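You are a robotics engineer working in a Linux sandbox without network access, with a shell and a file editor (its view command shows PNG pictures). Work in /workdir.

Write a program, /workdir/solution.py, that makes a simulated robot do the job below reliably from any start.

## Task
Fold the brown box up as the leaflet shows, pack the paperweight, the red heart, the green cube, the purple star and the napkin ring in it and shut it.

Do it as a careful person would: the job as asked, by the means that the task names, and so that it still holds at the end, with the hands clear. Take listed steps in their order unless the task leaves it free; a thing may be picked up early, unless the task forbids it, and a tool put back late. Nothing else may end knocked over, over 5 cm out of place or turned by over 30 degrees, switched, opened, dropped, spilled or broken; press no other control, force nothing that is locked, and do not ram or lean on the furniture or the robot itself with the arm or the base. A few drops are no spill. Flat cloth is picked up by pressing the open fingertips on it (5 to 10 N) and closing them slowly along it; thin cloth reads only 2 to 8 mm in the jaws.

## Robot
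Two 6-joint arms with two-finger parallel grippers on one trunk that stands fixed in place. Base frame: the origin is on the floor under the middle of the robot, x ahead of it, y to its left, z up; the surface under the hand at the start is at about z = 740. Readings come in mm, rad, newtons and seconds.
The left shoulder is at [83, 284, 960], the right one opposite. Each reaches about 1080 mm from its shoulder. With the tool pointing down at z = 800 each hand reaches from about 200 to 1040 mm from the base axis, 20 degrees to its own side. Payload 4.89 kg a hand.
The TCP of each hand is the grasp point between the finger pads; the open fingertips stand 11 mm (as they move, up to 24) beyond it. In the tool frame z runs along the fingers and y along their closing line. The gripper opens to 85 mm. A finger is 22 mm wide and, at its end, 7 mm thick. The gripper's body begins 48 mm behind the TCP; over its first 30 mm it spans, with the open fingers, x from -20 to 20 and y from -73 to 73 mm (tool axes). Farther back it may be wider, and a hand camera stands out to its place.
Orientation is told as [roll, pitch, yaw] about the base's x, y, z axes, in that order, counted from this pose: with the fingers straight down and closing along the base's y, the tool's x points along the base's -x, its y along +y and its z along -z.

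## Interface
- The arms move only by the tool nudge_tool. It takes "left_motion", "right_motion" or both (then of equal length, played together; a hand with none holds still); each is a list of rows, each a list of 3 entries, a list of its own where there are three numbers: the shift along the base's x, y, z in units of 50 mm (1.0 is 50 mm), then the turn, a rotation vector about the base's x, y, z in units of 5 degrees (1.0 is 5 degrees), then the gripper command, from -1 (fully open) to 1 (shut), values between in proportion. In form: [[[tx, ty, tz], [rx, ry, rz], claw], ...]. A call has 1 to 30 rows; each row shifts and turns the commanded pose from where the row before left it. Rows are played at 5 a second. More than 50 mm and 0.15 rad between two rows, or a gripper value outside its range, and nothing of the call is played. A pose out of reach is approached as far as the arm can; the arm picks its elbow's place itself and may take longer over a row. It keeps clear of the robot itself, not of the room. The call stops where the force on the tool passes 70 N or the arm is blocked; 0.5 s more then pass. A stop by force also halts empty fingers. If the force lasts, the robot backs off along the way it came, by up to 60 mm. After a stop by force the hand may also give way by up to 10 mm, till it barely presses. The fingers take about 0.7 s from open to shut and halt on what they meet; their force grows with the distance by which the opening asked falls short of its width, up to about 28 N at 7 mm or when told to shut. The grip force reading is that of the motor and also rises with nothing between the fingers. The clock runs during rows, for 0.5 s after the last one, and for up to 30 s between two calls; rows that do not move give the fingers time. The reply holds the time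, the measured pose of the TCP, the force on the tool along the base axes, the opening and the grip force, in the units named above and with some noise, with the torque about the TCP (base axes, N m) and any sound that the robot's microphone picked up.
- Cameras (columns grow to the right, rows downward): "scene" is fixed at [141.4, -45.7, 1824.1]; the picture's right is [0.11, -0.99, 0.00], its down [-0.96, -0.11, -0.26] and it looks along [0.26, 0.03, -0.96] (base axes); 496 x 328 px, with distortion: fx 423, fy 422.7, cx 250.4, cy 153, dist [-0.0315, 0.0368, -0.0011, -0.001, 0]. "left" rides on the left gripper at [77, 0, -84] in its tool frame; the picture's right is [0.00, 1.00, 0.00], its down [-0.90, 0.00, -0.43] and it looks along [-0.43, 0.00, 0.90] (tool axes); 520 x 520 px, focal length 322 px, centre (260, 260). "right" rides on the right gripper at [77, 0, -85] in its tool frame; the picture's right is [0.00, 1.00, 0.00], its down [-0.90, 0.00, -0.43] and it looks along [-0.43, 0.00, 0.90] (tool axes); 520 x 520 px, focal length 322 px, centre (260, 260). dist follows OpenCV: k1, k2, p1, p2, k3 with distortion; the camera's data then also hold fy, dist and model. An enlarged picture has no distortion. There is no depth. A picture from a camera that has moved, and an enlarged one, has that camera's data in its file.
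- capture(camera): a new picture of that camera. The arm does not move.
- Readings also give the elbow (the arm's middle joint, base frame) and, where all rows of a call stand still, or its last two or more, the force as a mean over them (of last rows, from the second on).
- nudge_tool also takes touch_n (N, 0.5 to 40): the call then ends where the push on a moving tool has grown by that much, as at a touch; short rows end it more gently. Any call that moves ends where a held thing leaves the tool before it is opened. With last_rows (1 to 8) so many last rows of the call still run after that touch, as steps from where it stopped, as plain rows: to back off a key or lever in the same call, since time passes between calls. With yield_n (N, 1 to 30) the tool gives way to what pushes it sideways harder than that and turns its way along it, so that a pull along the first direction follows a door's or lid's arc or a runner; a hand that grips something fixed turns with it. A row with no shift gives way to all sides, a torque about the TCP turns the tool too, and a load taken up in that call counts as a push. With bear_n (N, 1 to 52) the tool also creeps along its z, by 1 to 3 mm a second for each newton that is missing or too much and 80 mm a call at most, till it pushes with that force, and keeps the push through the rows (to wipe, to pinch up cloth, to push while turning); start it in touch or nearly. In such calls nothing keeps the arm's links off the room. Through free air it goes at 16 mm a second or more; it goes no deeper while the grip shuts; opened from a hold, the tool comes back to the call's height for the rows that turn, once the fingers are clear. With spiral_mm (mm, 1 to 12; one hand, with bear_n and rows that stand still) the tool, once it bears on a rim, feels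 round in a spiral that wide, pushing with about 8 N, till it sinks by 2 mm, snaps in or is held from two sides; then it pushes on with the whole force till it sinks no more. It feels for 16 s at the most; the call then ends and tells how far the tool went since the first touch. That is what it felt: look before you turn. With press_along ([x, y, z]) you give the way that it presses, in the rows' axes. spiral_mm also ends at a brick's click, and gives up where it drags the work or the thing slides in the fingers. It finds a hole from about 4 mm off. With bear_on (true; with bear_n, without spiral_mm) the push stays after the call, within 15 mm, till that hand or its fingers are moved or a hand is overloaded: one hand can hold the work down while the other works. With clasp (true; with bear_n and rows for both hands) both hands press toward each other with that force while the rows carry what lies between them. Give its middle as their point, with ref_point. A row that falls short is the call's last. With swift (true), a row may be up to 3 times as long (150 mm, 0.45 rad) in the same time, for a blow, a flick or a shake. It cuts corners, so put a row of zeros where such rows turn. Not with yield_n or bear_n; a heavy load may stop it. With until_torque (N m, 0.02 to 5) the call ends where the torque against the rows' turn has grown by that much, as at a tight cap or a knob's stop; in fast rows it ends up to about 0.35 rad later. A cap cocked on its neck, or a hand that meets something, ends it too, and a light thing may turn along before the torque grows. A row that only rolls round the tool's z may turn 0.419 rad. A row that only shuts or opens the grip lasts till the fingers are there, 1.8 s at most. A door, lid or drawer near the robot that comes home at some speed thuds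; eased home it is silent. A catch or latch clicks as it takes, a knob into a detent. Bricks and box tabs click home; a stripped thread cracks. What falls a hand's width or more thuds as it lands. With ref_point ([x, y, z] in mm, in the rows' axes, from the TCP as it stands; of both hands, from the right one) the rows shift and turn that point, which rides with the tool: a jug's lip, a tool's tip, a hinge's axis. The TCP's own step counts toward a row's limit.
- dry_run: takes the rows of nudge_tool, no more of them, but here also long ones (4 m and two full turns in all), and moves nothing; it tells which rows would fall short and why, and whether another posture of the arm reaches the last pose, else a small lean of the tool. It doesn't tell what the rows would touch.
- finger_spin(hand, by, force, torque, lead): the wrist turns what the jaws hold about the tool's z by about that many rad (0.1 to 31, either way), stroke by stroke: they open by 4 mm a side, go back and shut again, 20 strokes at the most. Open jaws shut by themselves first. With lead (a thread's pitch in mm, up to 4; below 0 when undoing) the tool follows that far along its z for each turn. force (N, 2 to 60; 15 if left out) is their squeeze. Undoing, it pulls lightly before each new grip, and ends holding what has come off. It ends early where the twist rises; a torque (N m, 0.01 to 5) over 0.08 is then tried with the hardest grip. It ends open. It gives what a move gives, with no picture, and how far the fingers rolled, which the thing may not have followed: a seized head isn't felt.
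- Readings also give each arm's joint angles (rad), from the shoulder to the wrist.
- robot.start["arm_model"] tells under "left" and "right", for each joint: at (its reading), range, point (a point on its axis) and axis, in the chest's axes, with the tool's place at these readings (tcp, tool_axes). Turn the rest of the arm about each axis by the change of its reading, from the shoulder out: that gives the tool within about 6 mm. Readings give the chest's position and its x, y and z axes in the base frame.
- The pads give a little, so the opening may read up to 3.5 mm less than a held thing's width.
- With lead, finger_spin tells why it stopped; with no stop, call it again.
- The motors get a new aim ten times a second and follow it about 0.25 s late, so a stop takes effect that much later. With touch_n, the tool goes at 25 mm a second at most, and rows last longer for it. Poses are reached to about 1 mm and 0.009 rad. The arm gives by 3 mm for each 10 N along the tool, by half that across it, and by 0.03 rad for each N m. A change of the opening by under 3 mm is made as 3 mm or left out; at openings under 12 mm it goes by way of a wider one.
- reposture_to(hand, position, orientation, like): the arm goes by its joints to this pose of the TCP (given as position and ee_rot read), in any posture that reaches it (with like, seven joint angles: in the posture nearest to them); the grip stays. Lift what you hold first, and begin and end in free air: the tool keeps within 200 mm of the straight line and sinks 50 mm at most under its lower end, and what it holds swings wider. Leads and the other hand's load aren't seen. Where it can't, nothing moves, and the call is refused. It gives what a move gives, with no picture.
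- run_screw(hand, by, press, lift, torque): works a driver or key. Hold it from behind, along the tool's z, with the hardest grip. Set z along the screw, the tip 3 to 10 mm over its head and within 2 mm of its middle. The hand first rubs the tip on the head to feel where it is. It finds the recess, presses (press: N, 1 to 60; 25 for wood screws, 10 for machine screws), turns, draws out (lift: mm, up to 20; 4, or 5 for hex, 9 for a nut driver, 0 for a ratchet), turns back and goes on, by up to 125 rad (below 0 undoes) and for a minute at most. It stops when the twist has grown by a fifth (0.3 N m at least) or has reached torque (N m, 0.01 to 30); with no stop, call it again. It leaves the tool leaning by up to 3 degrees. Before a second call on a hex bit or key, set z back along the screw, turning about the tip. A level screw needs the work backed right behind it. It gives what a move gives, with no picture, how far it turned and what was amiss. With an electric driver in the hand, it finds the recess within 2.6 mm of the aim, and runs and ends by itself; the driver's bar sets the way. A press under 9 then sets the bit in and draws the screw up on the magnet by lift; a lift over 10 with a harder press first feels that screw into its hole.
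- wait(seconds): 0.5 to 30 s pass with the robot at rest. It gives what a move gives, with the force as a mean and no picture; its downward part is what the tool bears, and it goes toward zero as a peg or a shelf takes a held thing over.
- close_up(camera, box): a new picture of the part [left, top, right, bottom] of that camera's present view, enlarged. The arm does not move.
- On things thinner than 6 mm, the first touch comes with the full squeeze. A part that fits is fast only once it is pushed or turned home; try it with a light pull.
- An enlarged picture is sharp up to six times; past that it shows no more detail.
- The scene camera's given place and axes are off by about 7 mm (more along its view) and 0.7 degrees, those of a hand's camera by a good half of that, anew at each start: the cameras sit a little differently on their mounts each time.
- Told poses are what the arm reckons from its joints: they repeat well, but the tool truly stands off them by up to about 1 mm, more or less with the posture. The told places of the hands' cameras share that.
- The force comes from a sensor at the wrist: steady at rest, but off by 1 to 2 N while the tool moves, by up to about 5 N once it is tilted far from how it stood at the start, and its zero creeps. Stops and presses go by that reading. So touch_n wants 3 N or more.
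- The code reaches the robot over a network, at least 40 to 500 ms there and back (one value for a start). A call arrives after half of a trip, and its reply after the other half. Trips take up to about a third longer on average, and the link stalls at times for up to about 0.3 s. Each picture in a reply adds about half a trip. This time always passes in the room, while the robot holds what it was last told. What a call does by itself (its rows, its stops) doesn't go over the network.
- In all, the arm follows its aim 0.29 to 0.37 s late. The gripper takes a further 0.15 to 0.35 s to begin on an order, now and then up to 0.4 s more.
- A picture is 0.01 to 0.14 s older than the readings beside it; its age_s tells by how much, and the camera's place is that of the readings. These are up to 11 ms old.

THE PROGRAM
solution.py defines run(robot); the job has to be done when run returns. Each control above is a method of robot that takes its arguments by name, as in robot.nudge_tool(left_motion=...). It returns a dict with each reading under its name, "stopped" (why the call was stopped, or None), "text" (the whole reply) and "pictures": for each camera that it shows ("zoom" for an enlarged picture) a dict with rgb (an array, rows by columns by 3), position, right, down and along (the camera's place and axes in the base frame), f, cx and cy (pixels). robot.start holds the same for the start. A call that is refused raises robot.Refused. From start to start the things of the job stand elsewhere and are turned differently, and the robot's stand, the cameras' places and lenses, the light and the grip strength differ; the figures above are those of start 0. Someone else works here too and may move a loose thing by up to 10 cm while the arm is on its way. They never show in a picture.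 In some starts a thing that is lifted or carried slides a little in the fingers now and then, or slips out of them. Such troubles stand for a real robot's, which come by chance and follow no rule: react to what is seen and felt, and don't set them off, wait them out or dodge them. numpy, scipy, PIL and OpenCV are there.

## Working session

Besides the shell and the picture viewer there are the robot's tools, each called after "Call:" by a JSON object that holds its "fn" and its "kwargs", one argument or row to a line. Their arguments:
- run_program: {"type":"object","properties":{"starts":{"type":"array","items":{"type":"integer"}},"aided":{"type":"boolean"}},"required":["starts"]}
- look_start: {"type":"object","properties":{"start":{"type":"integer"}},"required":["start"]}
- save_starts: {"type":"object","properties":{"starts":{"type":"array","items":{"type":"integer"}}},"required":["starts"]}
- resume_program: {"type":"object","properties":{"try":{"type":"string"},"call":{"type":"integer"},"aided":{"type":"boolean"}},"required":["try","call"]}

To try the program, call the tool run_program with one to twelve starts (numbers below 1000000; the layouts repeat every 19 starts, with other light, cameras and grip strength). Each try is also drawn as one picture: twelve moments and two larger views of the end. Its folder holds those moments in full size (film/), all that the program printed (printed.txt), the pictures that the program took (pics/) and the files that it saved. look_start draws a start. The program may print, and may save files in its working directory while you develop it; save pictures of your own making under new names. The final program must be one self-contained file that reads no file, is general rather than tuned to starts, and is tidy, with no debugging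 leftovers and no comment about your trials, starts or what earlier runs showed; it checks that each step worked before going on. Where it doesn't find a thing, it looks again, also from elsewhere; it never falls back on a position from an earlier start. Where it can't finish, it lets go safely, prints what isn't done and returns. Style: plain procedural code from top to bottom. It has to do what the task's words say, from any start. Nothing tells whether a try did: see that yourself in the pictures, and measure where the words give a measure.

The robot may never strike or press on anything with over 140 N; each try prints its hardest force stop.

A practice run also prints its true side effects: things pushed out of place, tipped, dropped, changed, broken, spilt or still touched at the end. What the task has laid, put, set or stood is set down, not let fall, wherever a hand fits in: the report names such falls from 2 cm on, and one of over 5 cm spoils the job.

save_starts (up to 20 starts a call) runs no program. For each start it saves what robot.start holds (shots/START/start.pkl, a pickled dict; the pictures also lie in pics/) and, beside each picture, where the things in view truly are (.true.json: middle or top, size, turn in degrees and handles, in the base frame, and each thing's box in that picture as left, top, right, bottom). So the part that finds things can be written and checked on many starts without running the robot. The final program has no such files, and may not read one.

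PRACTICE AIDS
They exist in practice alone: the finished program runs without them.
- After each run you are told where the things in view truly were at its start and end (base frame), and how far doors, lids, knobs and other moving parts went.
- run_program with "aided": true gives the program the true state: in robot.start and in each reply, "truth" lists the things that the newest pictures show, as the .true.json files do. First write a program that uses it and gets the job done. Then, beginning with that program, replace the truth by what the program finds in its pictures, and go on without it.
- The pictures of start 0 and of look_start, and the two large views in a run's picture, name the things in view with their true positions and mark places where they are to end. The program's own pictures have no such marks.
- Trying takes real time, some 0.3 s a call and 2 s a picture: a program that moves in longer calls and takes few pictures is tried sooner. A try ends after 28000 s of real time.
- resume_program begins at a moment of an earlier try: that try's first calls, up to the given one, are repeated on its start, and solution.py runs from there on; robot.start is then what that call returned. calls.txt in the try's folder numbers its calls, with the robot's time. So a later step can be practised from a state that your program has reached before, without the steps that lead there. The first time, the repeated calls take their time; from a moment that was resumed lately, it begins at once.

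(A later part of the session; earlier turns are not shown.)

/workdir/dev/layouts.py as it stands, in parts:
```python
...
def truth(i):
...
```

View /workdir/view/a.png

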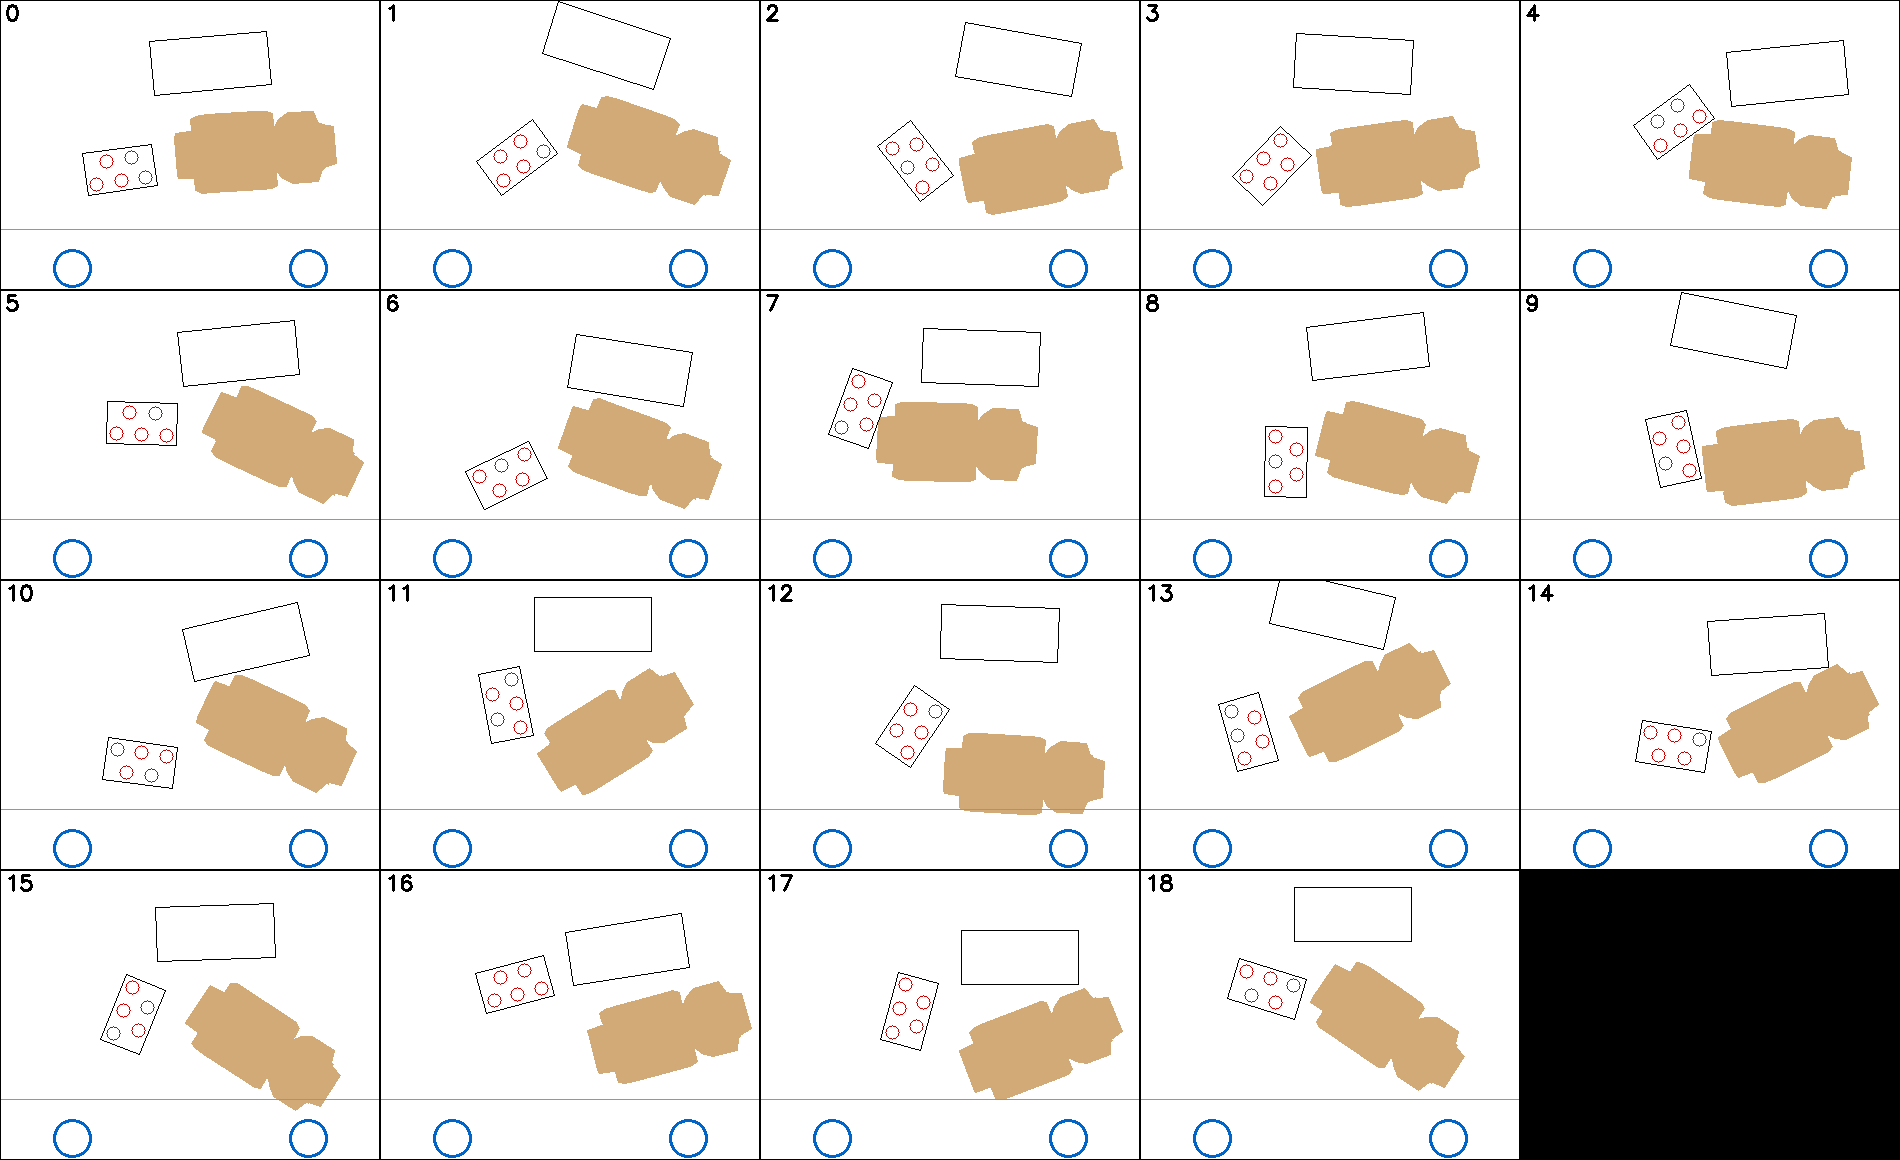

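```bash
cd /workdir && ls runs | tail -8; ls runs/029_start7 runs/029_start7/pics; cat runs/029_start7/pics/002_right.json 2>/dev/null | head -40; python3 - <<'E'
import cv2,glob,numpy as np
rows=[]
for s in (7,12,15):
    fs=sorted(glob.glob(f'runs/029_start{s}/pics/*.png'))
    fs=[f for f in fs if 'scene' not in f and '000_' not in f][:4]
    print(fs)
    rows.append(np.hstack([cv2.resize(cv2.imread(f),(400,400),interpolation=cv2.INTER_AREA) for f in fs]))
cv2.imwrite('view/a.png',np.vstack(rows))
E
```

```text
026_start3
027_start3
028_start15
029_start12
029_start14
029_start15
029_start7
029_start9
runs/029_start7:
calls.txt
film
film.png
pics
printed.txt
solution.py

runs/029_start7/pics:
000_left.json
000_left.png
000_right.json
000_right.png
000_scene.json
000_scene.png
002_right.json
002_right.png
003_left.json
003_left.png
007_right.json
007_right.png
009_right.json
009_right.png
012_right.json
012_right.png
014_right.json
014_right.png
019_left.json
019_left.png
021_left.json
021_left.png
024_left.json
024_left.png
026_left.json
026_left.png
{"position": [343.2, -200.3, 1301.3], "right": [-0.0006, 1.0, -0.0009], "down": [0.9028, 0.0009, 0.4301], "along": [0.4301, -0.0006, -0.9028], "f": 321.8, "cx": 260.0, "cy": 260.0, "age_s": 0.093}['runs/029_start7/pics/002_right.png', 'runs/029_start7/pics/003_left.png', 'runs/029_start7/pics/007_right.png', 'runs/029_start7/pics/009_right.png']
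['runs/029_start12/pics/002_right.png', 'runs/029_start12/pics/003_left.png', 'runs/029_start12/pics/007_right.png', 'runs/029_start12/pics/009_right.png']
['runs/029_start15/pics/002_right.png', 'runs/029_start15/pics/003_left.png', 'runs/029_start15/pics/007_right.png', 'runs/029_start15/pics/010_right.png']
```

View /workdir/view/a.png

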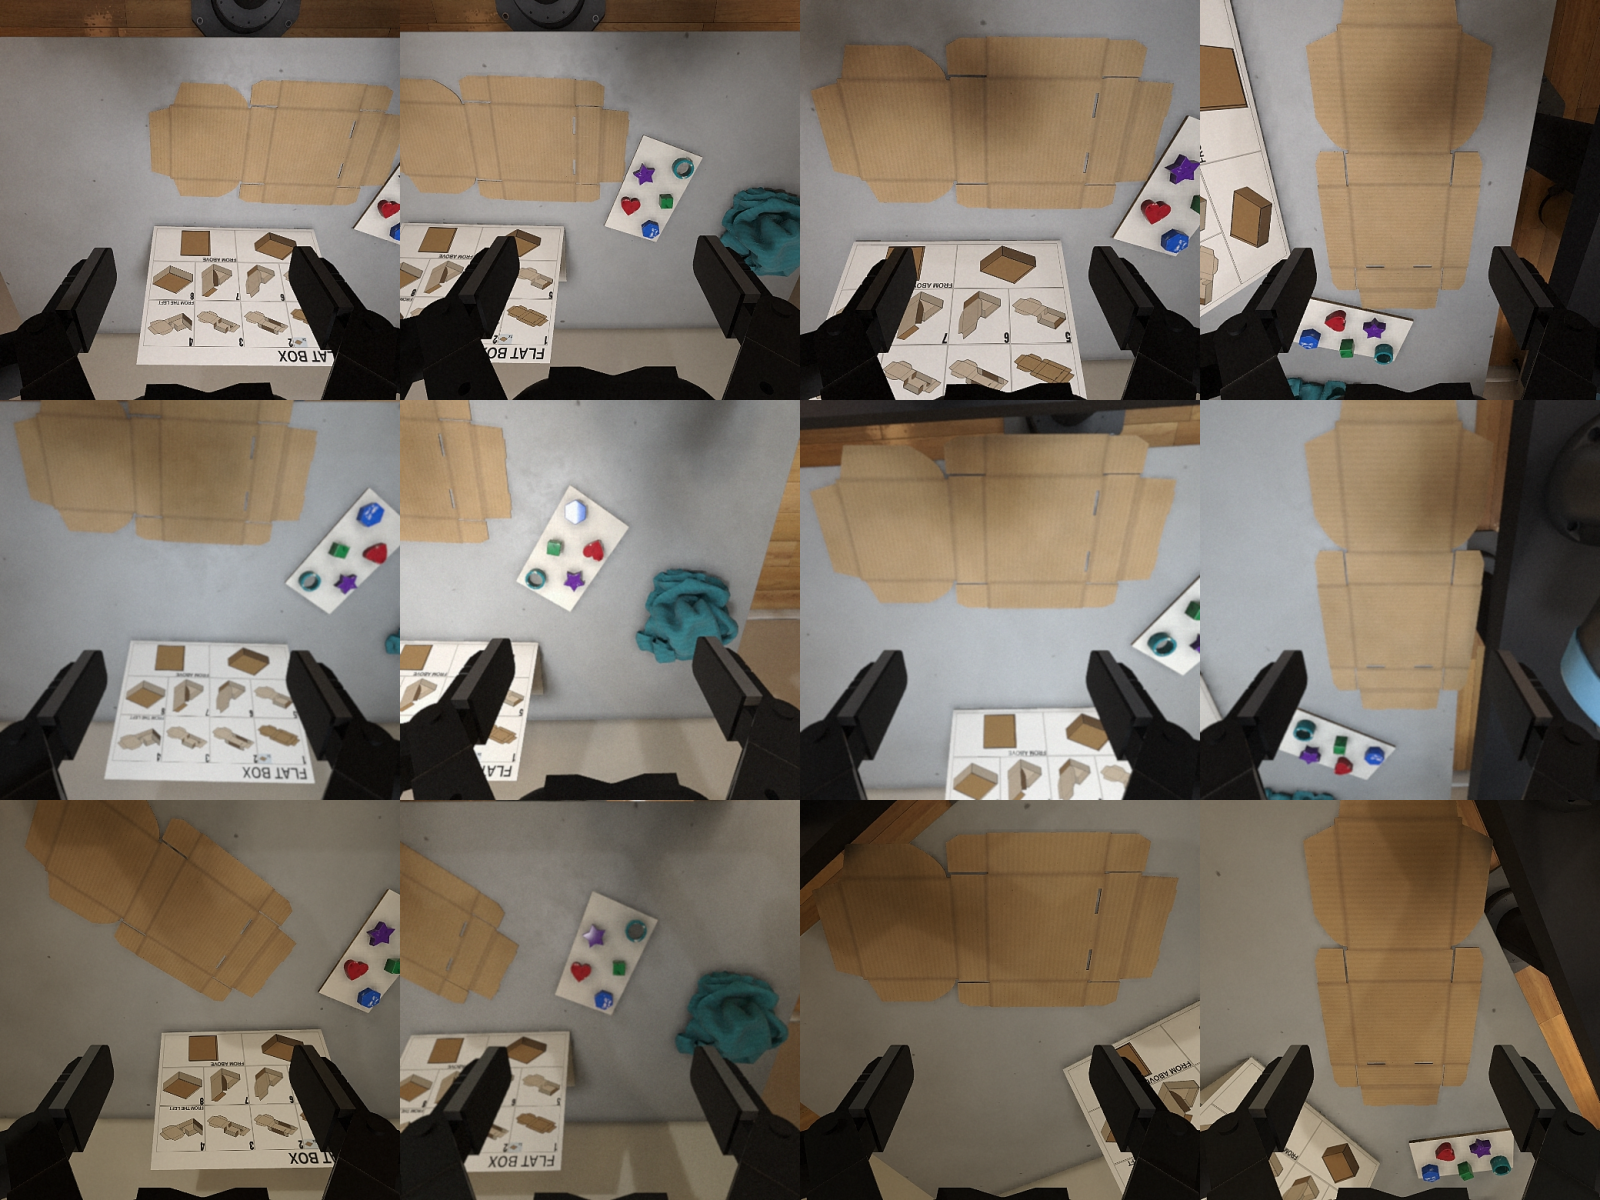

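```bash
cd /workdir
mkdir -p src; python3 - <<'E'
import json,pickle,numpy as np,cv2
for i in range(19):
    s=pickle.load(open(f'shots/{i}/start.pkl','rb'))
    p=s['pictures']
    print(i,[(c,round(p[c]['f'],1),p[c]['cx'],p[c]['cy'],p[c]['rgb'].shape[:2],'dist' in p[c]) for c in ('left','right')], s['left_position'], s['right_position'], s['left_ee_rot'])
print(s.keys()); print(p['left'].keys())
E
```

```text
0 [('left', 321.8, 260.0, 260.0, (520, 520), False), ('right', 321.8, 260.0, 260.0, (520, 520), False)] [587.4, 374.7, 1020.0] [624.6, -107.1, 1013.3] [0.0, 0.002, 0.0]
1 [('left', 321.8, 260.0, 260.0, (520, 520), False), ('right', 321.8, 260.0, 260.0, (520, 520), False)] [630.2, 332.0, 1010.3] [608.5, -132.0, 1068.5] [0.0, 0.0, 0.0]
2 [('left', 321.8, 260.0, 260.0, (520, 520), False), ('right', 321.8, 260.0, 260.0, (520, 520), False)] [523.2, 200.8, 1067.9] [654.0, -327.3, 1013.9] [0.0, 0.0, 0.0]
3 [('left', 321.8, 260.0, 260.0, (520, 520), False), ('right', 321.8, 260.0, 260.0, (520, 520), False)] [651.6, 422.8, 1077.2] [533.7, -171.1, 1073.7] [0.0, -0.002, 0.0]
4 [('left', 321.8, 260.0, 260.0, (520, 520), False), ('right', 321.8, 260.0, 260.0, (520, 520), False)] [582.7, 254.5, 1035.9] [578.3, -149.3, 1058.6] [0.0, 0.0, 0.0]
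5 [('left', 321.8, 260.0, 260.0, (520, 520), False), ('right', 321.8, 260.0, 260.0, (520, 520), False)] [521.1, 206.6, 1035.4] [647.3, -297.0, 1077.1] [0.0, 0.0, 0.0]
6 [('left', 321.8, 260.0, 260.0, (520, 520), False), ('right', 321.8, 260.0, 260.0, (520, 520), False)] [522.3, 433.6, 1003.4] [540.4, -148.3, 1024.2] [-0.002, 0.0, 0.0]
7 [('left', 321.8, 260.0, 260.0, (520, 520), False), ('right', 321.8, 260.0, 260.0, (520, 520), False)] [427.3, 505.2, 1056.5] [559.3, -41.2, 1046.9] [-0.002, 0.0, 0.002]
8 [('left', 321.8, 260.0, 260.0, (520, 520), False), ('right', 321.8, 260.0, 260.0, (520, 520), False)] [608.0, 376.2, 1056.7] [541.8, -144.0, 991.4] [0.0, 0.0, 0.0]
9 [('left', 321.8, 260.0, 260.0, (520, 520), False), ('right', 321.8, 260.0, 260.0, (520, 520), False)] [511.3, 229.5, 1059.9] [546.6, -125.6, 1053.3] [0.0, 0.0, 0.0]
10 [('left', 321.8, 260.0, 260.0, (520, 520), False), ('right', 321.8, 260.0, 260.0, (520, 520), False)] [561.0, 234.6, 975.2] [622.2, -194.8, 992.6] [0.0, 0.002, 0.0]
11 [('left', 321.8, 260.0, 260.0, (520, 520), False), ('right', 321.8, 260.0, 260.0, (520, 520), False)] [606.3, 482.7, 976.9] [543.2, -136.4, 1077.8] [0.0, 0.0, 0.0]
12 [('left', 321.8, 260.0, 260.0, (520, 520), False), ('right', 321.8, 260.0, 260.0, (520, 520), False)] [626.3, 280.0, 994.3] [540.9, -146.3, 1072.8] [0.0, 0.0, 0.0]
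13 [('left', 321.8, 260.0, 260.0, (520, 520), False), ('right', 321.8, 260.0, 260.0, (520, 520), False)] [467.0, 427.0, 1002.2] [642.8, -68.0, 979.5] [0.0, 0.002, 0.0]
14 [('left', 321.8, 260.0, 260.0, (520, 520), False), ('right', 321.8, 260.0, 260.0, (520, 520), False)] [521.3, 206.8, 1035.0] [575.6, -265.0, 1019.5] [0.0, 0.0, 0.0]
15 [('left', 321.8, 260.0, 260.0, (520, 520), False), ('right', 321.8, 260.0, 260.0, (520, 520), False)] [580.1, 315.0, 1004.7] [652.9, -281.8, 1004.4] [0.0, 0.0, 0.0]
16 [('left', 321.8, 260.0, 260.0, (520, 520), False), ('right', 321.8, 260.0, 260.0, (520, 520), False)] [701.3, 290.8, 978.4] [592.7, -248.3, 1056.1] [0.002, 0.002, -0.004]
17 [('left', 321.8, 260.0, 260.0, (520, 520), False), ('right', 321.8, 260.0, 260.0, (520, 520), False)] [525.0, 195.1, 1031.1] [711.4, -296.0, 994.6] [0.0, 0.0, 0.0]
18 [('left', 321.8, 260.0, 260.0, (520, 520), False), ('right', 321.8, 260.0, 260.0, (520, 520), False)] [596.4, 430.0, 994.0] [558.3, -53.3, 1044.6] [0.0, 0.002, 0.0]
dict_keys(['stopped', 'text', 'time', 'left_position', 'left_ee_rot', 'left_ft_force', 'left_torque', 'left_width', 'left_gripper_force', 'left_joint angles', 'left_elbow', 'right_position', 'right_ee_rot', 'right_ft_force', 'right_torque', 'right_width', 'right_gripper_force', 'right_joint angles', 'right_elbow', 'chest position', 'chest axes', 'pictures', 'arm_model'])
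dict_keys(['position', 'right', 'down', 'along', 'f', 'cx', 'cy', 'age_s', 'rgb'])
```

```bash
cd /workdir && cat > src/a_head.py <<'E'
"""Folds the flat mailer box as its leaflet shows, packs the five things in it and shuts it.

Lengths are in mm and angles in degrees. The box's own frame has its origin on the table under the
middle of the box's floor, u toward the far side wall, v toward the front wall and z up.
"""
import cv2
import numpy as np
from scipy.optimize import least_squares
from scipy.spatial.transform import Rotation

TABLE = 740.0
HALF = 1.35                                         # half the card's thickness
U, V, UP = np.eye(3)
DOWN_TOOL = np.diag([-1.0, 1.0, -1.0])
ARM_FOOT = {'left': np.array([60.0, 420.0]), 'right': np.array([60.0, -420.0])}
OTHER = {'left': 'right', 'right': 'left'}

S = {}                                              # the robot, its last reply, its aims and the box


class Failed(Exception):
    """A step could not be done."""


def vec(*values):
    return np.array(values, float)


def turn(axis, angle):
    return Rotation.from_rotvec(np.radians(angle) * np.asarray(axis, float)).as_matrix()


def cos(angle):
    return np.cos(np.radians(angle))


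def sin(angle):
    return np.sin(np.radians(angle))


def whole(half):
    return half + [(-u, v) for u, v in half[::-1]]


# Each panel of the flat blank: its parent, a point of its crease, the way it points, its outline.
PANELS = {
    'floor': (None, (0, -91.5), V, whole([(86.5, -91.5), (86.5, 91.5)])),
    'front': ('floor', (0, 91.5), V, whole([(87.5, 91.5), (87.5, 144.7)])),
    'top': ('front', (0, 144.7), V, whole([(85, 144.7), (84, 151.7)])),
    'inner': ('top', (0, 151.7), V, whole([(84, 151.7), (80.5, 203.5)])),
    'back': (None, (0, -91.5), -V, whole([(87.5, -91.5), (87.5, -144.7)])),
    'lid': ('back', (0, -144.7), -V, whole([(82, -144.7), (82, -317.7)])),
    'flap': ('lid', (0, -317.7), -V, whole([(77, -317.7), (66, -361.5)])),
}
SIDE = {1: 'far', -1: 'near'}
END = {1: 'front', -1: 'back'}
for s, side in SIDE.items():
    PANELS[f'{side} side'] = ('floor', (s * 86.5, 0), s * U, [
        (s * u, v) for u, v in [(86.5, -88.5), (139.5, -88.5), (139.5, 88.5), (86.5, 88.5)]])
    PANELS[f'{side} wing'] = ('lid', (s * 82, 0), s * U, [
        (s * u, v) for u, v in [(82, -150), (105, -168), (126.5, -201), (126.5, -293), (82, -310)]])
    for e, end in END.items():
        PANELS[f'{side} {end} ear'] = (f'{side} side', (0, e * 88.5), e * V, [
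            (s * u, e * v) for u, v in [(89, 88.5), (138, 88.5), (138, 127), (128, 147), (89, 147)]])
E
cat > src/c_see.py <<'E'


# ---------------------------------------------------------------- seeing the box

def camera(pic):
    """Place and axes (right, down, along) of a picture's camera, with its mount's error taken off."""
    axes = np.column_stack([pic['right'], pic['down'], pic['along']])
    error = S['mount'][pic['hand']]
    return pic['position'] + axes @ error[:3], axes @ turn(error[3:], 1)


def project(pic, points):
    place, axes = camera(pic)
    p = (points - place) @ axes
    return pic['f'] * p[..., :2] / np.maximum(p[..., 2:], 1) + (pic['cx'], pic['cy'])


def sample(image, pixels):
    pixels = pixels.astype(np.float32)
    return cv2.remap(image, pixels[..., 0], pixels[..., 1], cv2.INTER_LINEAR, borderValue=np.nan)


def finger_mask(pic, width):
    """The part of a hand's picture that its own gripper covers."""
    mask = np.zeros(pic['rgb'].shape[:2], np.uint8)
    mask[490:] = 1
    for s in (-1, 1):
        inner = 0.85 * 3.0 * width / 2 - 14
        outline = [(inner, 295), (inner + 95, 295), (inner + 170, 420), (270, 520), (inner, 520)]
        cv2.fillPoly(mask, [np.int32([(260 + s * x, y) for x, y in outline])], 1)
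    return mask > 0


def card_image(pic):
    """1 where the picture has the card's colour, 0 where it has the table's, nan where it tells nothing."""
    rgb = cv2.GaussianBlur(pic['rgb'].astype(np.float32), (0, 0), 0.7) + 4
    warmth = np.log(rgb[..., 0] / rgb[..., 2])
    light = rgb.mean(axis=2)
    lit = light > 0.3 * np.percentile(light, 70)
    counts = np.histogram(warmth[lit], bins=80, range=(-0.6, 1.4))[0].astype(np.float32)
    counts = cv2.GaussianBlur(counts[None], (0, 0), 1.5)[0]
    middles = np.linspace(-0.6, 1.4, 81)[:-1] + 0.0125
    pairs = [(counts[i] * counts[j], middles[i], middles[j]) for i in range(80) for j in range(i + 14, min(i + 34, 80))]
    _, table, card = max(pairs)
    image = np.clip((warmth - table) / (card - table), 0, 1)
    image[~lit] = np.nan
    return image.astype(np.float32)


def panel_frames(box):
    """For each panel, the turn and shift that take the flat blank's points to the base frame."""
    frames = {None: (turn(UP, box['yaw']), vec(box['x'], box['y'], TABLE + HALF))}
    for name, (parent, point, out, _) in PANELS.items():
        R, t = frames[parent]
        fold, point = turn(np.cross(out, UP), box[name]), vec(*point, 0)
        frames[name] = (R @ fold, t + R @ (point - fold @ point))
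    return frames


def slab(name):
    return np.array([(u, v, z) for u, v in PANELS[name][3] for z in (-HALF, HALF)], float)


def placed(frames, name, points):
    return points @ frames[name][0].T + frames[name][1]


def outline(pic, box):
    """Points along the box's expected outline: their panels, places on the blank and outward normals."""
    frames = panel_frames(box)
    mask = np.zeros(pic['rgb'].shape[:2], np.float32)
    names, points, pixels, normals = [], [], [], []
    for name in PANELS:
        corners = slab(name)
        px = project(pic, placed(frames, name, corners))
        hull = cv2.convexHull(px.astype(np.float32), returnPoints=False).ravel()
        cv2.fillConvexPoly(mask, np.int32(px[hull] * 16), 1, shift=4)
        for a, b in zip(hull, np.roll(hull, -1)):
            along = px[b] - px[a]
            count = int(min(np.linalg.norm(along), 600) / 5)
            if count < 2:
                continue
            new = corners[a] + np.linspace(0, 1, count + 1)[1:-1, None] * (corners[b] - corners[a])
            names += [name] * len(new)
            points += list(new)
            pixels += list(project(pic, placed(frames, name, new)))
            normals += [vec(along[1], -along[0]) / np.linalg.norm(along)] * len(new)
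    names, points, pixels, normals = (np.array(a) for a in (names, points, pixels, normals))
    beyond = sample(mask, pixels[:, None] + vec(2.5, 5, 8)[:, None] * normals[:, None])
    free = (beyond < 0.5).all(axis=1)
    return names[free], points[free], pixels[free], normals[free]


def find_edges(pic, pixels, normals, reach):
    """How far along each normal the nearest step from card to table lies; nan where there is none."""
    steps = np.arange(-reach - 3, reach + 3.1, 0.5)
    k = sample(pic['card'], pixels[:, None] + steps[:, None] * normals[:, None])
    a, b = k[:, 6:-7], k[:, 7:-6]
    edge = (a >= 0.5) & (b < 0.5) & (k[:, :-13] > 0.65) & (k[:, 13:] < 0.35)
    where = np.where(edge, steps[6:-7] + 0.5 * (a - 0.5) / np.maximum(a - b, 1e-3), np.inf)
    nearest = where[np.arange(len(k)), np.abs(where).argmin(axis=1)]
    return np.where(np.isfinite(nearest), nearest, np.nan)


def fit_box(pics, box, loose=(), calibrate=False, reaches=(16, 10, 5, 3)):
    """Fits the box's place and the loose creases' angles to its outline in the pictures.

    With calibrate the cameras' mounts are fitted too. The result tells how many points of the outline
    match ('points') and what share they are of those that can be seen ('share').
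    """
    keys = ['x', 'y', 'yaw', *loose]
    hands = sorted({pic['hand'] for pic in pics}) if calibrate else []
    prior = np.concatenate([[box[k] for k in keys]] + [np.zeros(6) for _ in hands])
    spread = np.concatenate([[100, 100, 50] + [30] * len(loose)] + [[1.5] * 3 + [0.15] * 3 for _ in hands])
    values = np.concatenate([prior[:len(keys)]] + [S['mount'][hand] for hand in hands])
    box = dict(box)

    def adopt(values):
        box.update(zip(keys, values))
        S['mount'].update(zip(hands, values[len(keys):].reshape(-1, 6)))

    def misfit(values, matches):
        adopt(values)
        frames = panel_frames(box)
        errors = [(values - prior) / spread]
        for pic, names, points, targets, normals in matches:
            world = np.zeros_like(points)
            for name in set(names):
                world[names == name] = placed(frames, name, points[names == name])
            errors.append(((project(pic, world) - targets) * normals).sum(axis=1))
        return np.concatenate(errors)

    for reach in reaches:
        matches = []
        for pic in pics:
            names, points, pixels, normals = outline(pic, box)
            if len(names):
                shift = find_edges(pic, pixels, normals, reach)
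                ok = np.isfinite(shift)
                matches.append((pic, names[ok], points[ok], (pixels + shift[:, None] * normals)[ok], normals[ok]))
        values = least_squares(misfit, values, args=(matches,), loss='cauchy', f_scale=reach / 4, max_nfev=12,
                               x_scale='jac').x
        adopt(values)
    seen = matched = 0
    for pic in pics:
        _, _, pixels, normals = outline(pic, box)
        if len(pixels):
            near = sample(pic['card'], pixels[:, None] + vec(-4, 0, 4)[:, None] * normals[:, None])
            seen += np.isfinite(near).all(axis=1).sum()
            matched += (np.abs(find_edges(pic, pixels, normals, 3)) < 1.5).sum()
    return dict(box, points=matched, share=matched / max(seen, 1))


def search_box(pics, box, reach, yaws):
    """The place within reach of box's, and the one of these yaws, at which its shape best covers card."""
    cell, half = 4.0, 110
    span = np.arange(-half - reach // cell, half + reach // cell + 1) * cell
    grid = np.stack([*np.meshgrid(box['x'] + span, box['y'] + span), np.full((len(span),) * 2, TABLE)], axis=-1)
    maps = [np.nan_to_num(sample(pic['card'], project(pic, grid)) - 0.5) for pic in pics]
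    best = (-np.inf, None)
    for yaw in yaws:
        frames = panel_frames(dict(box, yaw=yaw))
        score = 0
        for pic, seen in zip(pics, maps):
            eye = camera(pic)[0]
            shape = np.zeros((2 * half + 1,) * 2, np.float32)
            for name in PANELS:
                p = placed(frames, name, slab(name)) - eye
                shadow = eye[:2] + p[:, :2] * (TABLE - eye[2]) / np.minimum(p[:, 2:], -20)
                cells = ((shadow - (box['x'], box['y'])) / cell + half).astype(np.float32)
                cv2.fillConvexPoly(shape, np.int32(cv2.convexHull(cells).round()), 1)
            rim = cv2.dilate(shape, np.ones((11, 11))) - shape
            core = cv2.erode(shape, np.ones((11, 11)))
            score = score + cv2.matchTemplate(seen, shape - 0.7 * core - rim, cv2.TM_CCORR)
        _, top, _, (i, j) = cv2.minMaxLoc(score)
        if top > best[0]:
            best = (top, dict(box, x=box['x'] + span[half + i], y=box['y'] + span[half + j], yaw=yaw))
    return best[1]
E
cat > dev/vt.py <<'E'
import sys,glob,json,time,pickle; sys.path.insert(0,'/workdir/dev')
exec(open('/workdir/src/a_head.py').read()); exec(open('/workdir/src/c_see.py').read())
def load(f):
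    d={k:(np.array(v) if isinstance(v,list) else v) for k,v in json.load(open(f[:-4]+'.json')).items()}
    d['rgb']=cv2.imread(f)[...,::-1].copy(); d['hand']='left' if 'left' in f else 'right'; d['card']=card_image(d); return d
def draw(pic,box,k=False):
    im=pic['rgb'][...,::-1].copy()
    if k: im=cv2.cvtColor(np.uint8(np.nan_to_num(pic['card']*175+80)),cv2.COLOR_GRAY2BGR)
    _,_,px,n=outline(pic,box)
    if len(px):
        sh=find_edges(pic,px,n,3)
        for p,s in zip(px,sh): cv2.circle(im,(int(p[0]*16),int(p[1]*16)),14,(0,255,0) if abs(s)<1.5 else (0,0,255),-1,cv2.LINE_AA,4)
    return im
def flat(x=450,y=-150,yaw=0): return dict({k:0.0 for k in PANELS},x=x,y=y,yaw=yaw)
def sheet(ims,nc=4,size=400,f='/workdir/view/a.png'):
    ims=[cv2.resize(i,(size,size*i.shape[0]//i.shape[1]),interpolation=cv2.INTER_AREA) for i in ims]
    while len(ims)%nc: ims.append(ims[0]*0)
    cv2.imwrite(f,np.vstack([np.hstack(ims[i:i+nc]) for i in range(0,len(ims),nc)]))
E
cat > /tmp/t1.py <<'E'
exec(open('/workdir/dev/vt.py').read())
from layouts import truth
ims=[]
for s in (7,9,12,14,15):
    S['mount']={'left':np.zeros(6),'right':np.zeros(6)}
    fs=[f for f in sorted(glob.glob(f'/workdir/runs/029_start{s}/pics/*.png')) if 'scene' not in f and '000_' not in f][:4]
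    pics=[load(f) for f in fs]; t=time.time()
    b=search_box(pics[:2],flat(),400,range(-60,61,3)); t1=time.time()-t
    c=fit_box(pics[:2],b); d=fit_box(pics,c,calibrate=True); tb=truth(s)['brown box']
    P=lambda b:'%.1f %.1f %.2f'%(b['x'],b['y'],b['yaw'])
    print(s,P(b),'|',P(c),'%.2f'%c['share'],'|',P(d),d['points'],'%.2f'%d['share'],'| true',tb['centre'][:2],(tb['yaw'])%360-180,S['mount']['right'].round(2),'%.1f %.1f'%(t1,time.time()-t))
    for p in pics: print('    ',P(fit_box([p],d)),end='')
    print()
    if s in (12,15): ims+=[draw(p,d) for p in pics[2:]]+[draw(p,d,True) for p in pics[2:]]
sheet(ims)
E
python3 /tmp/t1.py
```

```text
7 478.0 50.0 -3.00 | 472.2 51.8 -0.42 0.38 | 476.8 53.3 -2.16 602 0.92 | true [477.0, 54.0] -2.0 [-4.7  -4.5  -0.89 -0.06  0.93  0.13] 0.4 1.3
     476.7 53.2 -2.14     476.8 53.4 -2.15     476.9 53.4 -2.20     476.7 53.3 -2.12
9 402.0 -178.0 6.00 | 402.6 -176.2 6.47 0.55 | 405.0 -183.1 6.31 528 0.88 | true [404.0, -183.0] 7.0 [-1.23  2.93 -1.9  -0.14 -0.55 -0.05] 0.4 1.1
     405.0 -183.1 6.37     405.1 -183.1 6.39     405.1 -183.1 6.30     405.1 -183.1 6.28
12 326.0 -190.0 -3.00 | 326.3 -189.2 -2.66 0.61 | 325.7 -185.9 -2.50 433 0.77 | true [326.0, -185.0] -3.0 [ 1.02 -1.97  4.04  0.02  0.06 -0.22] 0.4 1.1
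     325.7 -185.9 -2.44     325.8 -186.0 -2.43     325.7 -185.9 -2.53     325.8 -185.9 -2.52
14 474.0 -242.0 27.00 | 474.8 -244.8 26.04 0.59 | 476.8 -246.2 25.57 561 0.94 | true [475.0, -246.0] 26.0 [-4.75 -2.58 -7.93 -0.48  0.05  0.53] 0.4 1.1
     476.7 -246.2 25.59     476.8 -246.2 25.60     476.8 -246.3 25.55     476.7 -246.3 25.60
15 426.0 -198.0 -33.00 | 425.2 -197.2 -32.63 0.58 | 429.3 -198.3 -33.05 499 0.81 | true [428.0, -198.0] -33.0 [-0.71 -0.59  2.58 -0.44 -0.04  0.3 ] 0.4 1.1
     429.5 -198.0 -33.04     429.3 -198.3 -33.08     429.2 -198.5 -33.07     429.2 -198.3 -33.03
```

View /workdir/view/a.png

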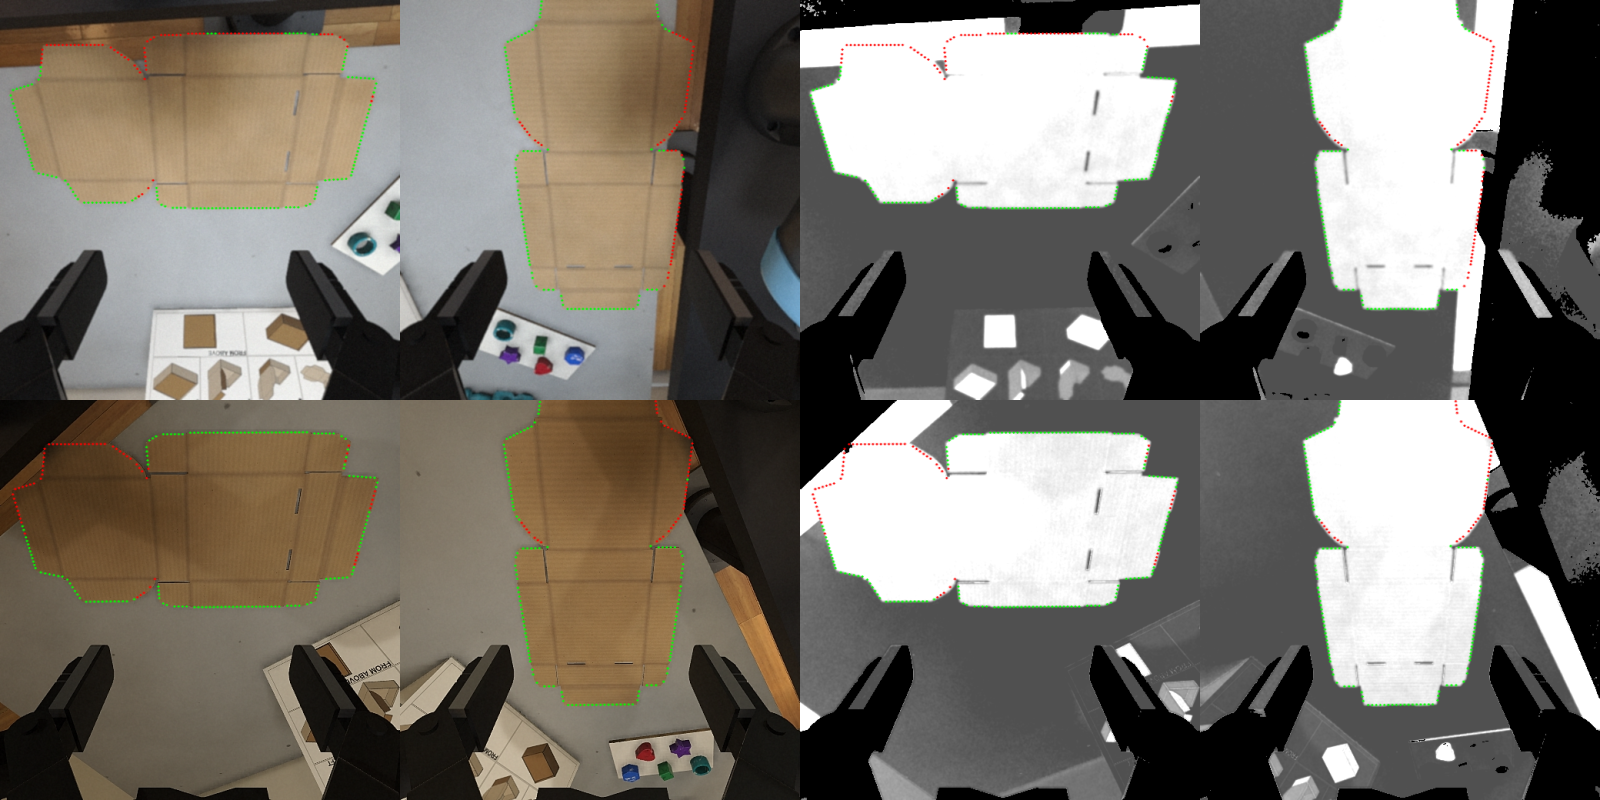

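```bash
cd /workdir && cat > /tmp/t2.py <<'E'
exec(open('/workdir/dev/vt.py').read())
acc=[]
uu,vv=np.meshgrid(np.arange(-150,150.1,0.5),np.arange(-375,220,0.5))
res={}
for s in (7,9,14):
    S['mount']={'left':np.zeros(6),'right':np.zeros(6)}
    fs=[f for f in sorted(glob.glob(f'/workdir/runs/029_start{s}/pics/*.png')) if 'scene' not in f and '000_' not in f][:4]
    pics=[load(f) for f in fs]
    b=search_box(pics[:2],flat(),400,range(-60,61,3)); d=fit_box(pics,b,calibrate=True)
    for p in pics[2:]:
        W=np.stack([uu,vv,uu*0],-1)@turn(UP,d['yaw']).T+vec(d['x'],d['y'],741.35)
        acc.append(sample(p['card'],project(p,W)))
import warnings; warnings.simplefilter('ignore')
A=np.nanmedian(np.array(acc+[a[:,::-1] for a in acc]),0)
for v in list(range(-148,-215,-5))+list(range(-285,-366,-5))+[-144,-140,-135,-130,-125,-120,-100,-50,0,50,100,120,125,130,135,140,144,148,152,156,170,200,203,205]:
    r=A[int((v+375)*2),300:]; i=np.where((r[:-1]>=0.5)&(r[1:]<0.5))[0]; print(v,i*0.5+0.25,end='; ')
print()
for u in (0,20,47,70,95,110,120):
    r=A[:,300+2*u]; i=np.where((r[:-1]-0.5)*(r[1:]-0.5)<0)[0]; print(u,i*0.5+0.25-375,end='; ')
E
python3 /tmp/t2.py
```

```text
-148 [ 83.25 125.75]; -153 [91.75]; -158 [99.25]; -163 [104.25]; -168 [108.75]; -173 [111.75]; -178 [115.25]; -183 [118.25]; -188 [120.75]; -193 [123.25]; -198 [125.75]; -203 [127.25]; -208 [127.25]; -213 [127.25]; -285 [127.25]; -290 [127.25]; -295 [122.75]; -300 [110.25]; -305 [97.25]; -310 [84.75]; -315 [82.75]; -320 [76.75]; -325 [75.25]; -330 [73.75]; -335 [72.75]; -340 [71.75]; -345 [70.25]; -350 [68.75]; -355 [67.25]; -360 [65.75]; -365 []; -144 [ 86.75 129.75]; -140 [131.75]; -135 [134.25]; -130 [136.75]; -125 [137.75]; -120 [137.75]; -100 [ 87.75 137.75]; -50 [139.75]; 0 [139.75]; 50 [139.75]; 100 [137.75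]; 120 [138.25]; 125 [138.25]; 130 [137.75]; 135 [135.25]; 140 [132.75]; 144 [131.25]; 148 [ 84.25 128.25]; 152 [83.75]; 156 [83.75]; 170 [82.75]; 200 [81.25]; 203 [80.25]; 205 [65.25]; 
0 [-362.75  203.75]; 20 [-362.25  203.75]; 47 [-362.25   83.75   87.25  207.25]; 70 [-345.75  204.25]; 95 [-305.75 -155.25 -148.25  149.25]; 110 [-300.25 -169.75 -148.25  149.25]; 120 [-296.25 -186.25 -148.25  149.25]; 
```

```bash
cd /workdir && cat runs/016_start3/solution.py | tail -12; cat runs/016_start3/printed.txt | head -40; echo ----; cat runs/017_start3/printed.txt | head -40; cat runs/019_start3/printed.txt | head -12; tail -12 runs/020_start3/solution.py; cat runs/020_start3/printed.txt | head
```

```text
    go(hand, *way[:8:-1], at(back, R, 0), at(V(*back[:2], 80), R, 0)); ang('free')
def let_go(hand, to):
    S['cmd'][hand] = pose(hand)
    go(hand, rel(hand, 0, 0, 15), rel(hand, 0, 0, 100)); go(hand, at(to, aim(-UP, V(0, np.sign(to[1]), 0)), S['w'][hand]))

def run(robot):
    begin(robot); true_frame()
    sides(); true_frame(); look('sides')
    ear('right', 1, -1); ear('right', -1, -1)
    let_go('left', (0, 150, 120))
    hold('right', (0, -40), (0, -1), 30, w=30)
    ear('left', 1, 1); ear('left', -1, 1); look('end')
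hook (-137.4 -35.5 0.0) (-14.7 -2.0 6.6) -> (-126.2 -34.9 25.1) (-0.3 -0.4 -0.2)  box 2 0 1 -171 0 | RS=3
hook (-135.4 -34.8 -0.1) (-10.7 -0.8 5.4) -> (-107.8 -35.0 40.2) (-6.0 -0.8 2.5)  box 4 -1 1 -171 0 | RS=61
held (-6.0 1.3 14.0) box 4 -1 1 -171 0 | RBE=-25 RFE=-25 RS=145
free box 4 -1 1 -171 0 | RBE=-10 RFE=-10 RS=85
hook (141.4 -36.1 0.3) (15.0 -1.6 0.8) -> (133.7 -36.2 26.0) (10.9 -2.6 0.5)  box 2 0 1 -172 0 | LS=29 RFE=-10 RS=85
hook (139.6 -34.9 0.0) (9.2 -0.4 2.3) -> (111.4 -35.2 40.1) (5.5 -0.2 0.7)  box 2 0 1 -172 0 | LS=64 RFE=-10 RS=85
held (8.6 -3.2 12.5) box 2 0 1 -172 0 | LBE=-28 LFE=-28 LS=147 RFE=-10 RS=85
free box 2 0 1 -172 0 | LBE=-12 LFE=-12 LS=86 RFE=-10 RS=85
held (-0.7 -1.1 3.0) box 0 0 1 -172 0 | LBE=164 LFE=-12 LS=91 RFE=-10 RS=85
free box 0 0 1 -172 0 | LBE=97 LFE=-12 LS=86 RFE=-10 RS=85
held (0.8 -1.0 2.5) box 0 0 1 -172 0 | LFE=-12 LS=86 RBE=165 RFE=-10 RS=89
free box 0 0 1 -172 0 | LFE=-12 LS=86 RBE=98 RFE=-10 RS=84
   STOP: stopped in row 4 (left hand): the held thing left the tool; the commanded pose is now the measured one
held (-0.7 0.8 2.6) box 1 0 1 -172 0 | LBE=97 LFE=162 LS=89 RBE=98 RS=84
free box 1 0 1 -172 0 | LBE=97 LFE=96 LS=85 RBE=98 RS=84
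held (1.0 3.0 2.8) box 1 0 1 -172 0 | LBE=97 LFE=96 LS=85 RBE=98 RFE=164 RS=89
free box 1 0 1 -172 0 | LBE=97 LS=85 RBE=98 RFE=97 RS=85
----
hook (0.5 200.9 0.2) (-0.2 7.9 4.0) -> (0.6 177.6 66.6) (-0.5 0.8 0.5)  box 0 0 1 -172 0 | LBE=97 LFE=96 RBE=98 RFE=97 RS=85
hook (0.5 201.2 0.3) (-0.4 7.6 4.1) -> (0.6 143.6 83.8) (-0.4 0.5 0.8)  box 0 0 1 -172 0 | LBE=97 LFE=96 LS=85 RBE=98 RFE=97 RS=85 WT=5
hook (0.6 200.7 0.6) (-0.1 6.6 6.8) -> (0.3 177.6 66.3) (-0.6 0.5 0.4)  box 0 0 1 -172 0 | FW=4 LBE=97 LFE=96 RBE=98 RFE=97 RS=85 WT=6
hook (0.9 199.8 0.3) (-0.6 4.2 6.5) -> (0.5 144.0 83.8) (0.5 2.4 0.8)  box 0 0 1 -171 0 | FW=47 IW=8 LBE=97 LFE=96 RBE=98 RFE=97 RS=85 WT=18
up (0.5 1.6 1.1) box 0 -1 1 -171 0 | FW=88 IW=6 LBE=97 LFE=96 LS=85 RBE=98 RS=85 WT=14
free box 0 -1 1 -171 0 | FW=48 IW=2 LBE=97 LS=85 RBE=98 RFE=97 RS=85 WT=8
(-1.5 1.7 1.2) box 0 -1 1 -171 0 | FW=84 IW=3 LBE=97 LFE=96 LS=85 RBE=98 RS=85 WT=10
20 (-1.2 2.5 1.8) box 0 -1 1 -171 0 | FW=91 IW=6 LBE=97 LFE=96 RBE=98 RFE=97 RS=85 WT=15
40 (-3.1 2.9 4.6) box 0 -1 1 -171 0 | FW=91 IW=12 LBE=97 LFE=99 RBE=98 RFE=98 RS=85 WT=24
60 (-1.1 2.7 5.0) box 0 -1 1 -171 0 | FW=91 IW=13 LBE=97 LFE=99 RBE=98 RFE=98 RS=85 WT=44
80 (-1.2 2.0 4.8) box 0 -1 1 -171 0 | FW=91 IW=13 LBE=97 LFE=99 RBE=98 RFE=99 RS=85 WT=66
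100 (-2.0 1.3 8.7) box 0 -1 1 -171 0 | FW=91 IW=43 LBE=97 LFE=97 RBE=98 RFE=97 RS=85 WT=59
115 (-3.6 -0.2 6.7) box 0 -1 1 -171 0 | FW=91 IW=54 LBE=97 LFE=94 RBE=98 RFE=94 RS=86 WT=64
w55 55.6 (-1.5 -0.1 3.6) box 0 -1 1 -171 0 | FW=88 IW=68 LBE=97 LFE=90 RBE=98 RFE=90 RS=87 WT=66
w38 38.8 (-1.0 -3.0 1.4) box 0 -1 1 -171 0 | FW=88 IW=79 LBE=97 LFE=89 RBE=98 RFE=89 RS=87 WT=65
w25 25.2 (-1.0 -3.4 0.3) box 0 -1 1 -171 0 | FW=88 IW=91 LBE=97 LFE=89 RBE=98 RFE=89 RS=87 WT=64
   STOP: stopped in row 7 (left hand): the held thing left the tool; the commanded pose is now the measured one
w17 16.8 (-1.0 -0.5 1.9) box 0 0 1 -171 0 | FW=89 IW=104 LBE=97 LFE=90 RBE=98 RFE=90 RS=88 WT=62
w13 13.6 (2.0 -2.1 0.0) box 0 0 1 -171 0 | FW=90 IW=110 LBE=97 LFE=90 RBE=98 RFE=90 RS=88 WT=62
   STOP: stopped in row 7 (left hand): the held thing left the tool; the commanded pose is now the measured one
w9 10.4 (1.1 -1.3 0.8) box 0 0 1 -171 0 | FW=90 IW=117 LBE=97 LFE=90 RBE=98 RFE=90 RS=88 WT=60
w0 9.2 (1.3 -0.9 0.4) box 1 0 1 -171 0 | FW=90 IW=120 LBE=97 LFE=90 RBE=98 RFE=90 RS=88 WT=60
free box 1 0 1 -171 0 | FW=52 IW=70 LBE=97 LFE=89 RBE=98 RFE=88 RS=86 WT=37
w 11.6 (-40.4 87.5 25.9)(1.6 -3.1 -0.4) box -1 0 1 -171 0 | FW=90 IW=120 LBE=97 LS=88 RBE=98 RFE=90 RS=88 WT=56
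   STOP: stopped in row 3 (right hand): the held thing left the tool; the comma
(60.4 87.4 61.6)(-1.0 0.8 2.8) box -1 0 2 -172 0 | FW=90 IW=120 LBE=97 LFE=90 LS=88 RFE=90 RS=88 WT=57
(60.2 87.4 60.9)(-1.4 0.6 5.9) box -1 0 2 -172 0 | FW=90 IW=119 LBE=97 LFE=90 LS=88 RFE=90 RS=88 WT=58
(60.3 87.3 60.2)(-2.6 0.1 12.2) box -1 0 2 -172 0 | FW=90 IW=117 LBE=97 LFE=90 LS=88 RFE=90 RS=88 WT=61
(60.4 87.0 59.1)(-3.7 -0.4 16.8) box 0 0 2 -171 0 | FW=90 IW=108 LBE=97 LFE=90 LS=88 RFE=90 RS=88 WT=71
   SOUND heard: click, click
(60.3 86.8 58.1)(-2.2 -0.9 19.8) box 0 0 2 -171 0 | FW=90 IW=100 LBE=97 LFE=90 LS=89 RFE=90 RS=89 WT=81
(60.4 87.0 57.9)(-3.4 -1.6 27.4) box 0 0 2 -171 0 | FW=90 IW=98 LBE=97 LFE=90 LS=89 RFE=90 RS=89 WT=82
(60.8 87.3 57.2)(-4.1 -1.8 32.7) box 0 0 2 -171 0 | FW=90 IW=93 LBE=97 LFE=90 LS=89 RFE=90 RS=89 WT=88
free box 0 0 2 -171 0 | FW=90 IW=91 LBE=97 LFE=90 LS=89 RBE=98 RFE=90 RS=89 WT=88
        d = V(s, 0, 0); h = V(s * 82, -255, 1.35)
        R, off = lift('right', h, d, 44.5, V(0, -1, 0))
        way = [at(arc(h, d, UP, 36, a), R, 85, off) for a in np.linspace(85, 158, 8)]
        go('right', *way); S['robot'].wait(seconds=5); ang('held ' + fmt(FB('right')))
        go('right', *way[::-2], at(h + d * 20 + UP * 45, R, 85, off), at(h + d * 20 + UP * 80, R, 85, off)); ang('free')
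    d = V(0, -1, 0); h = V(0, -317.7, 1.35); c = V(1, 0, 0)
    go('right', at((0, -330, 100), lean(4, d, c), 85))
    R, off = lift('right', h, d, 43.8, c)
    way = [at(arc(h, d, UP, 36, a), R, 85, off) for a in np.linspace(85, 110, 3)]
    go('right', *way); S['robot'].wait(seconds=5); ang('held ' + fmt(FB('right')))
    go('right', *way[::-1], at(h + d * 40 + UP * 30, R, 85, off), at(h + d * 40 + UP * 80, R, 85, off)); ang('free')
    look(c=(0, -150, 30), size=400)
hook (-125.9 -256.7 -0.1) (-15.2 -5.7 5.3) -> (-120.2 -256.2 20.1) (-12.4 -3.2 -1.4)  box 1 0 2 -170 0 | FW=90 IW=91 LBE=97 LS=89 L=4 RBE=97 RLW=17 RS=89 WT=88
hook (-122.4 -255.6 0.1) (-9.9 0.1 4.8) -> (-101.1 -256.3 36.3) (-12.9 -1.4 9.5)  box 1 -1 2 -170 0 | FW=90 IW=91 LBE=97 LS=89 RBE=97 RLW=56 RS=89 WT=88
held (-0.7 -0.7 5.4) box 1 -1 2 -170 0 | FW=90 IW=91 LBE=97 LS=89 RBE=97 RLW=149 RS=89 WT=88
free box 1 -1 2 -170 0 | FW=90 IW=91 LBE=97 LS=89 RBE=97 RLW=88 RS=89 WT=88
hook (99.2 -255.5 2.9) (2.9 0.5 4.8) -> (93.0 -255.3 23.1) (0.6 0.3 0.0)  box 1 -1 2 -170 0 | FW=90 IW=91 LBE=97 LS=89 RBE=97 RLW=88 RS=89 WT=88
hook (106.2 -255.3 2.8) (3.5 0.6 5.8) -> (82.0 -254.4 34.6) (0.1 0.1 0.6)  box 1 -1 2 -170 0 | FW=90 IW=91 LBE=97 LS=89 RBE=97 RLW=88 RS=89 WT=88
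hook (98.2 -254.5 2.8) (3.8 0.9 6.2) -> (91.5 -254.9 22.5) (0.6 0.3 -0.1)  box 1 -1 2 -170 0 | FW=90 IW=92 LBE=97 LS=89 RBE=97 RLW=88 RS=89 WT=88
hook (104.2 -254.4 2.8) (2.7 0.5 4.3) -> (81.4 -254.9 35.8) (0.4 -0.1 0.2)  box 1 -1 2 -170 0 | FW=90 IW=92 LBE=97 LS=89 RBE=97 RLW=88 RS=89 WT=88
Traceback (most recent call last):
```

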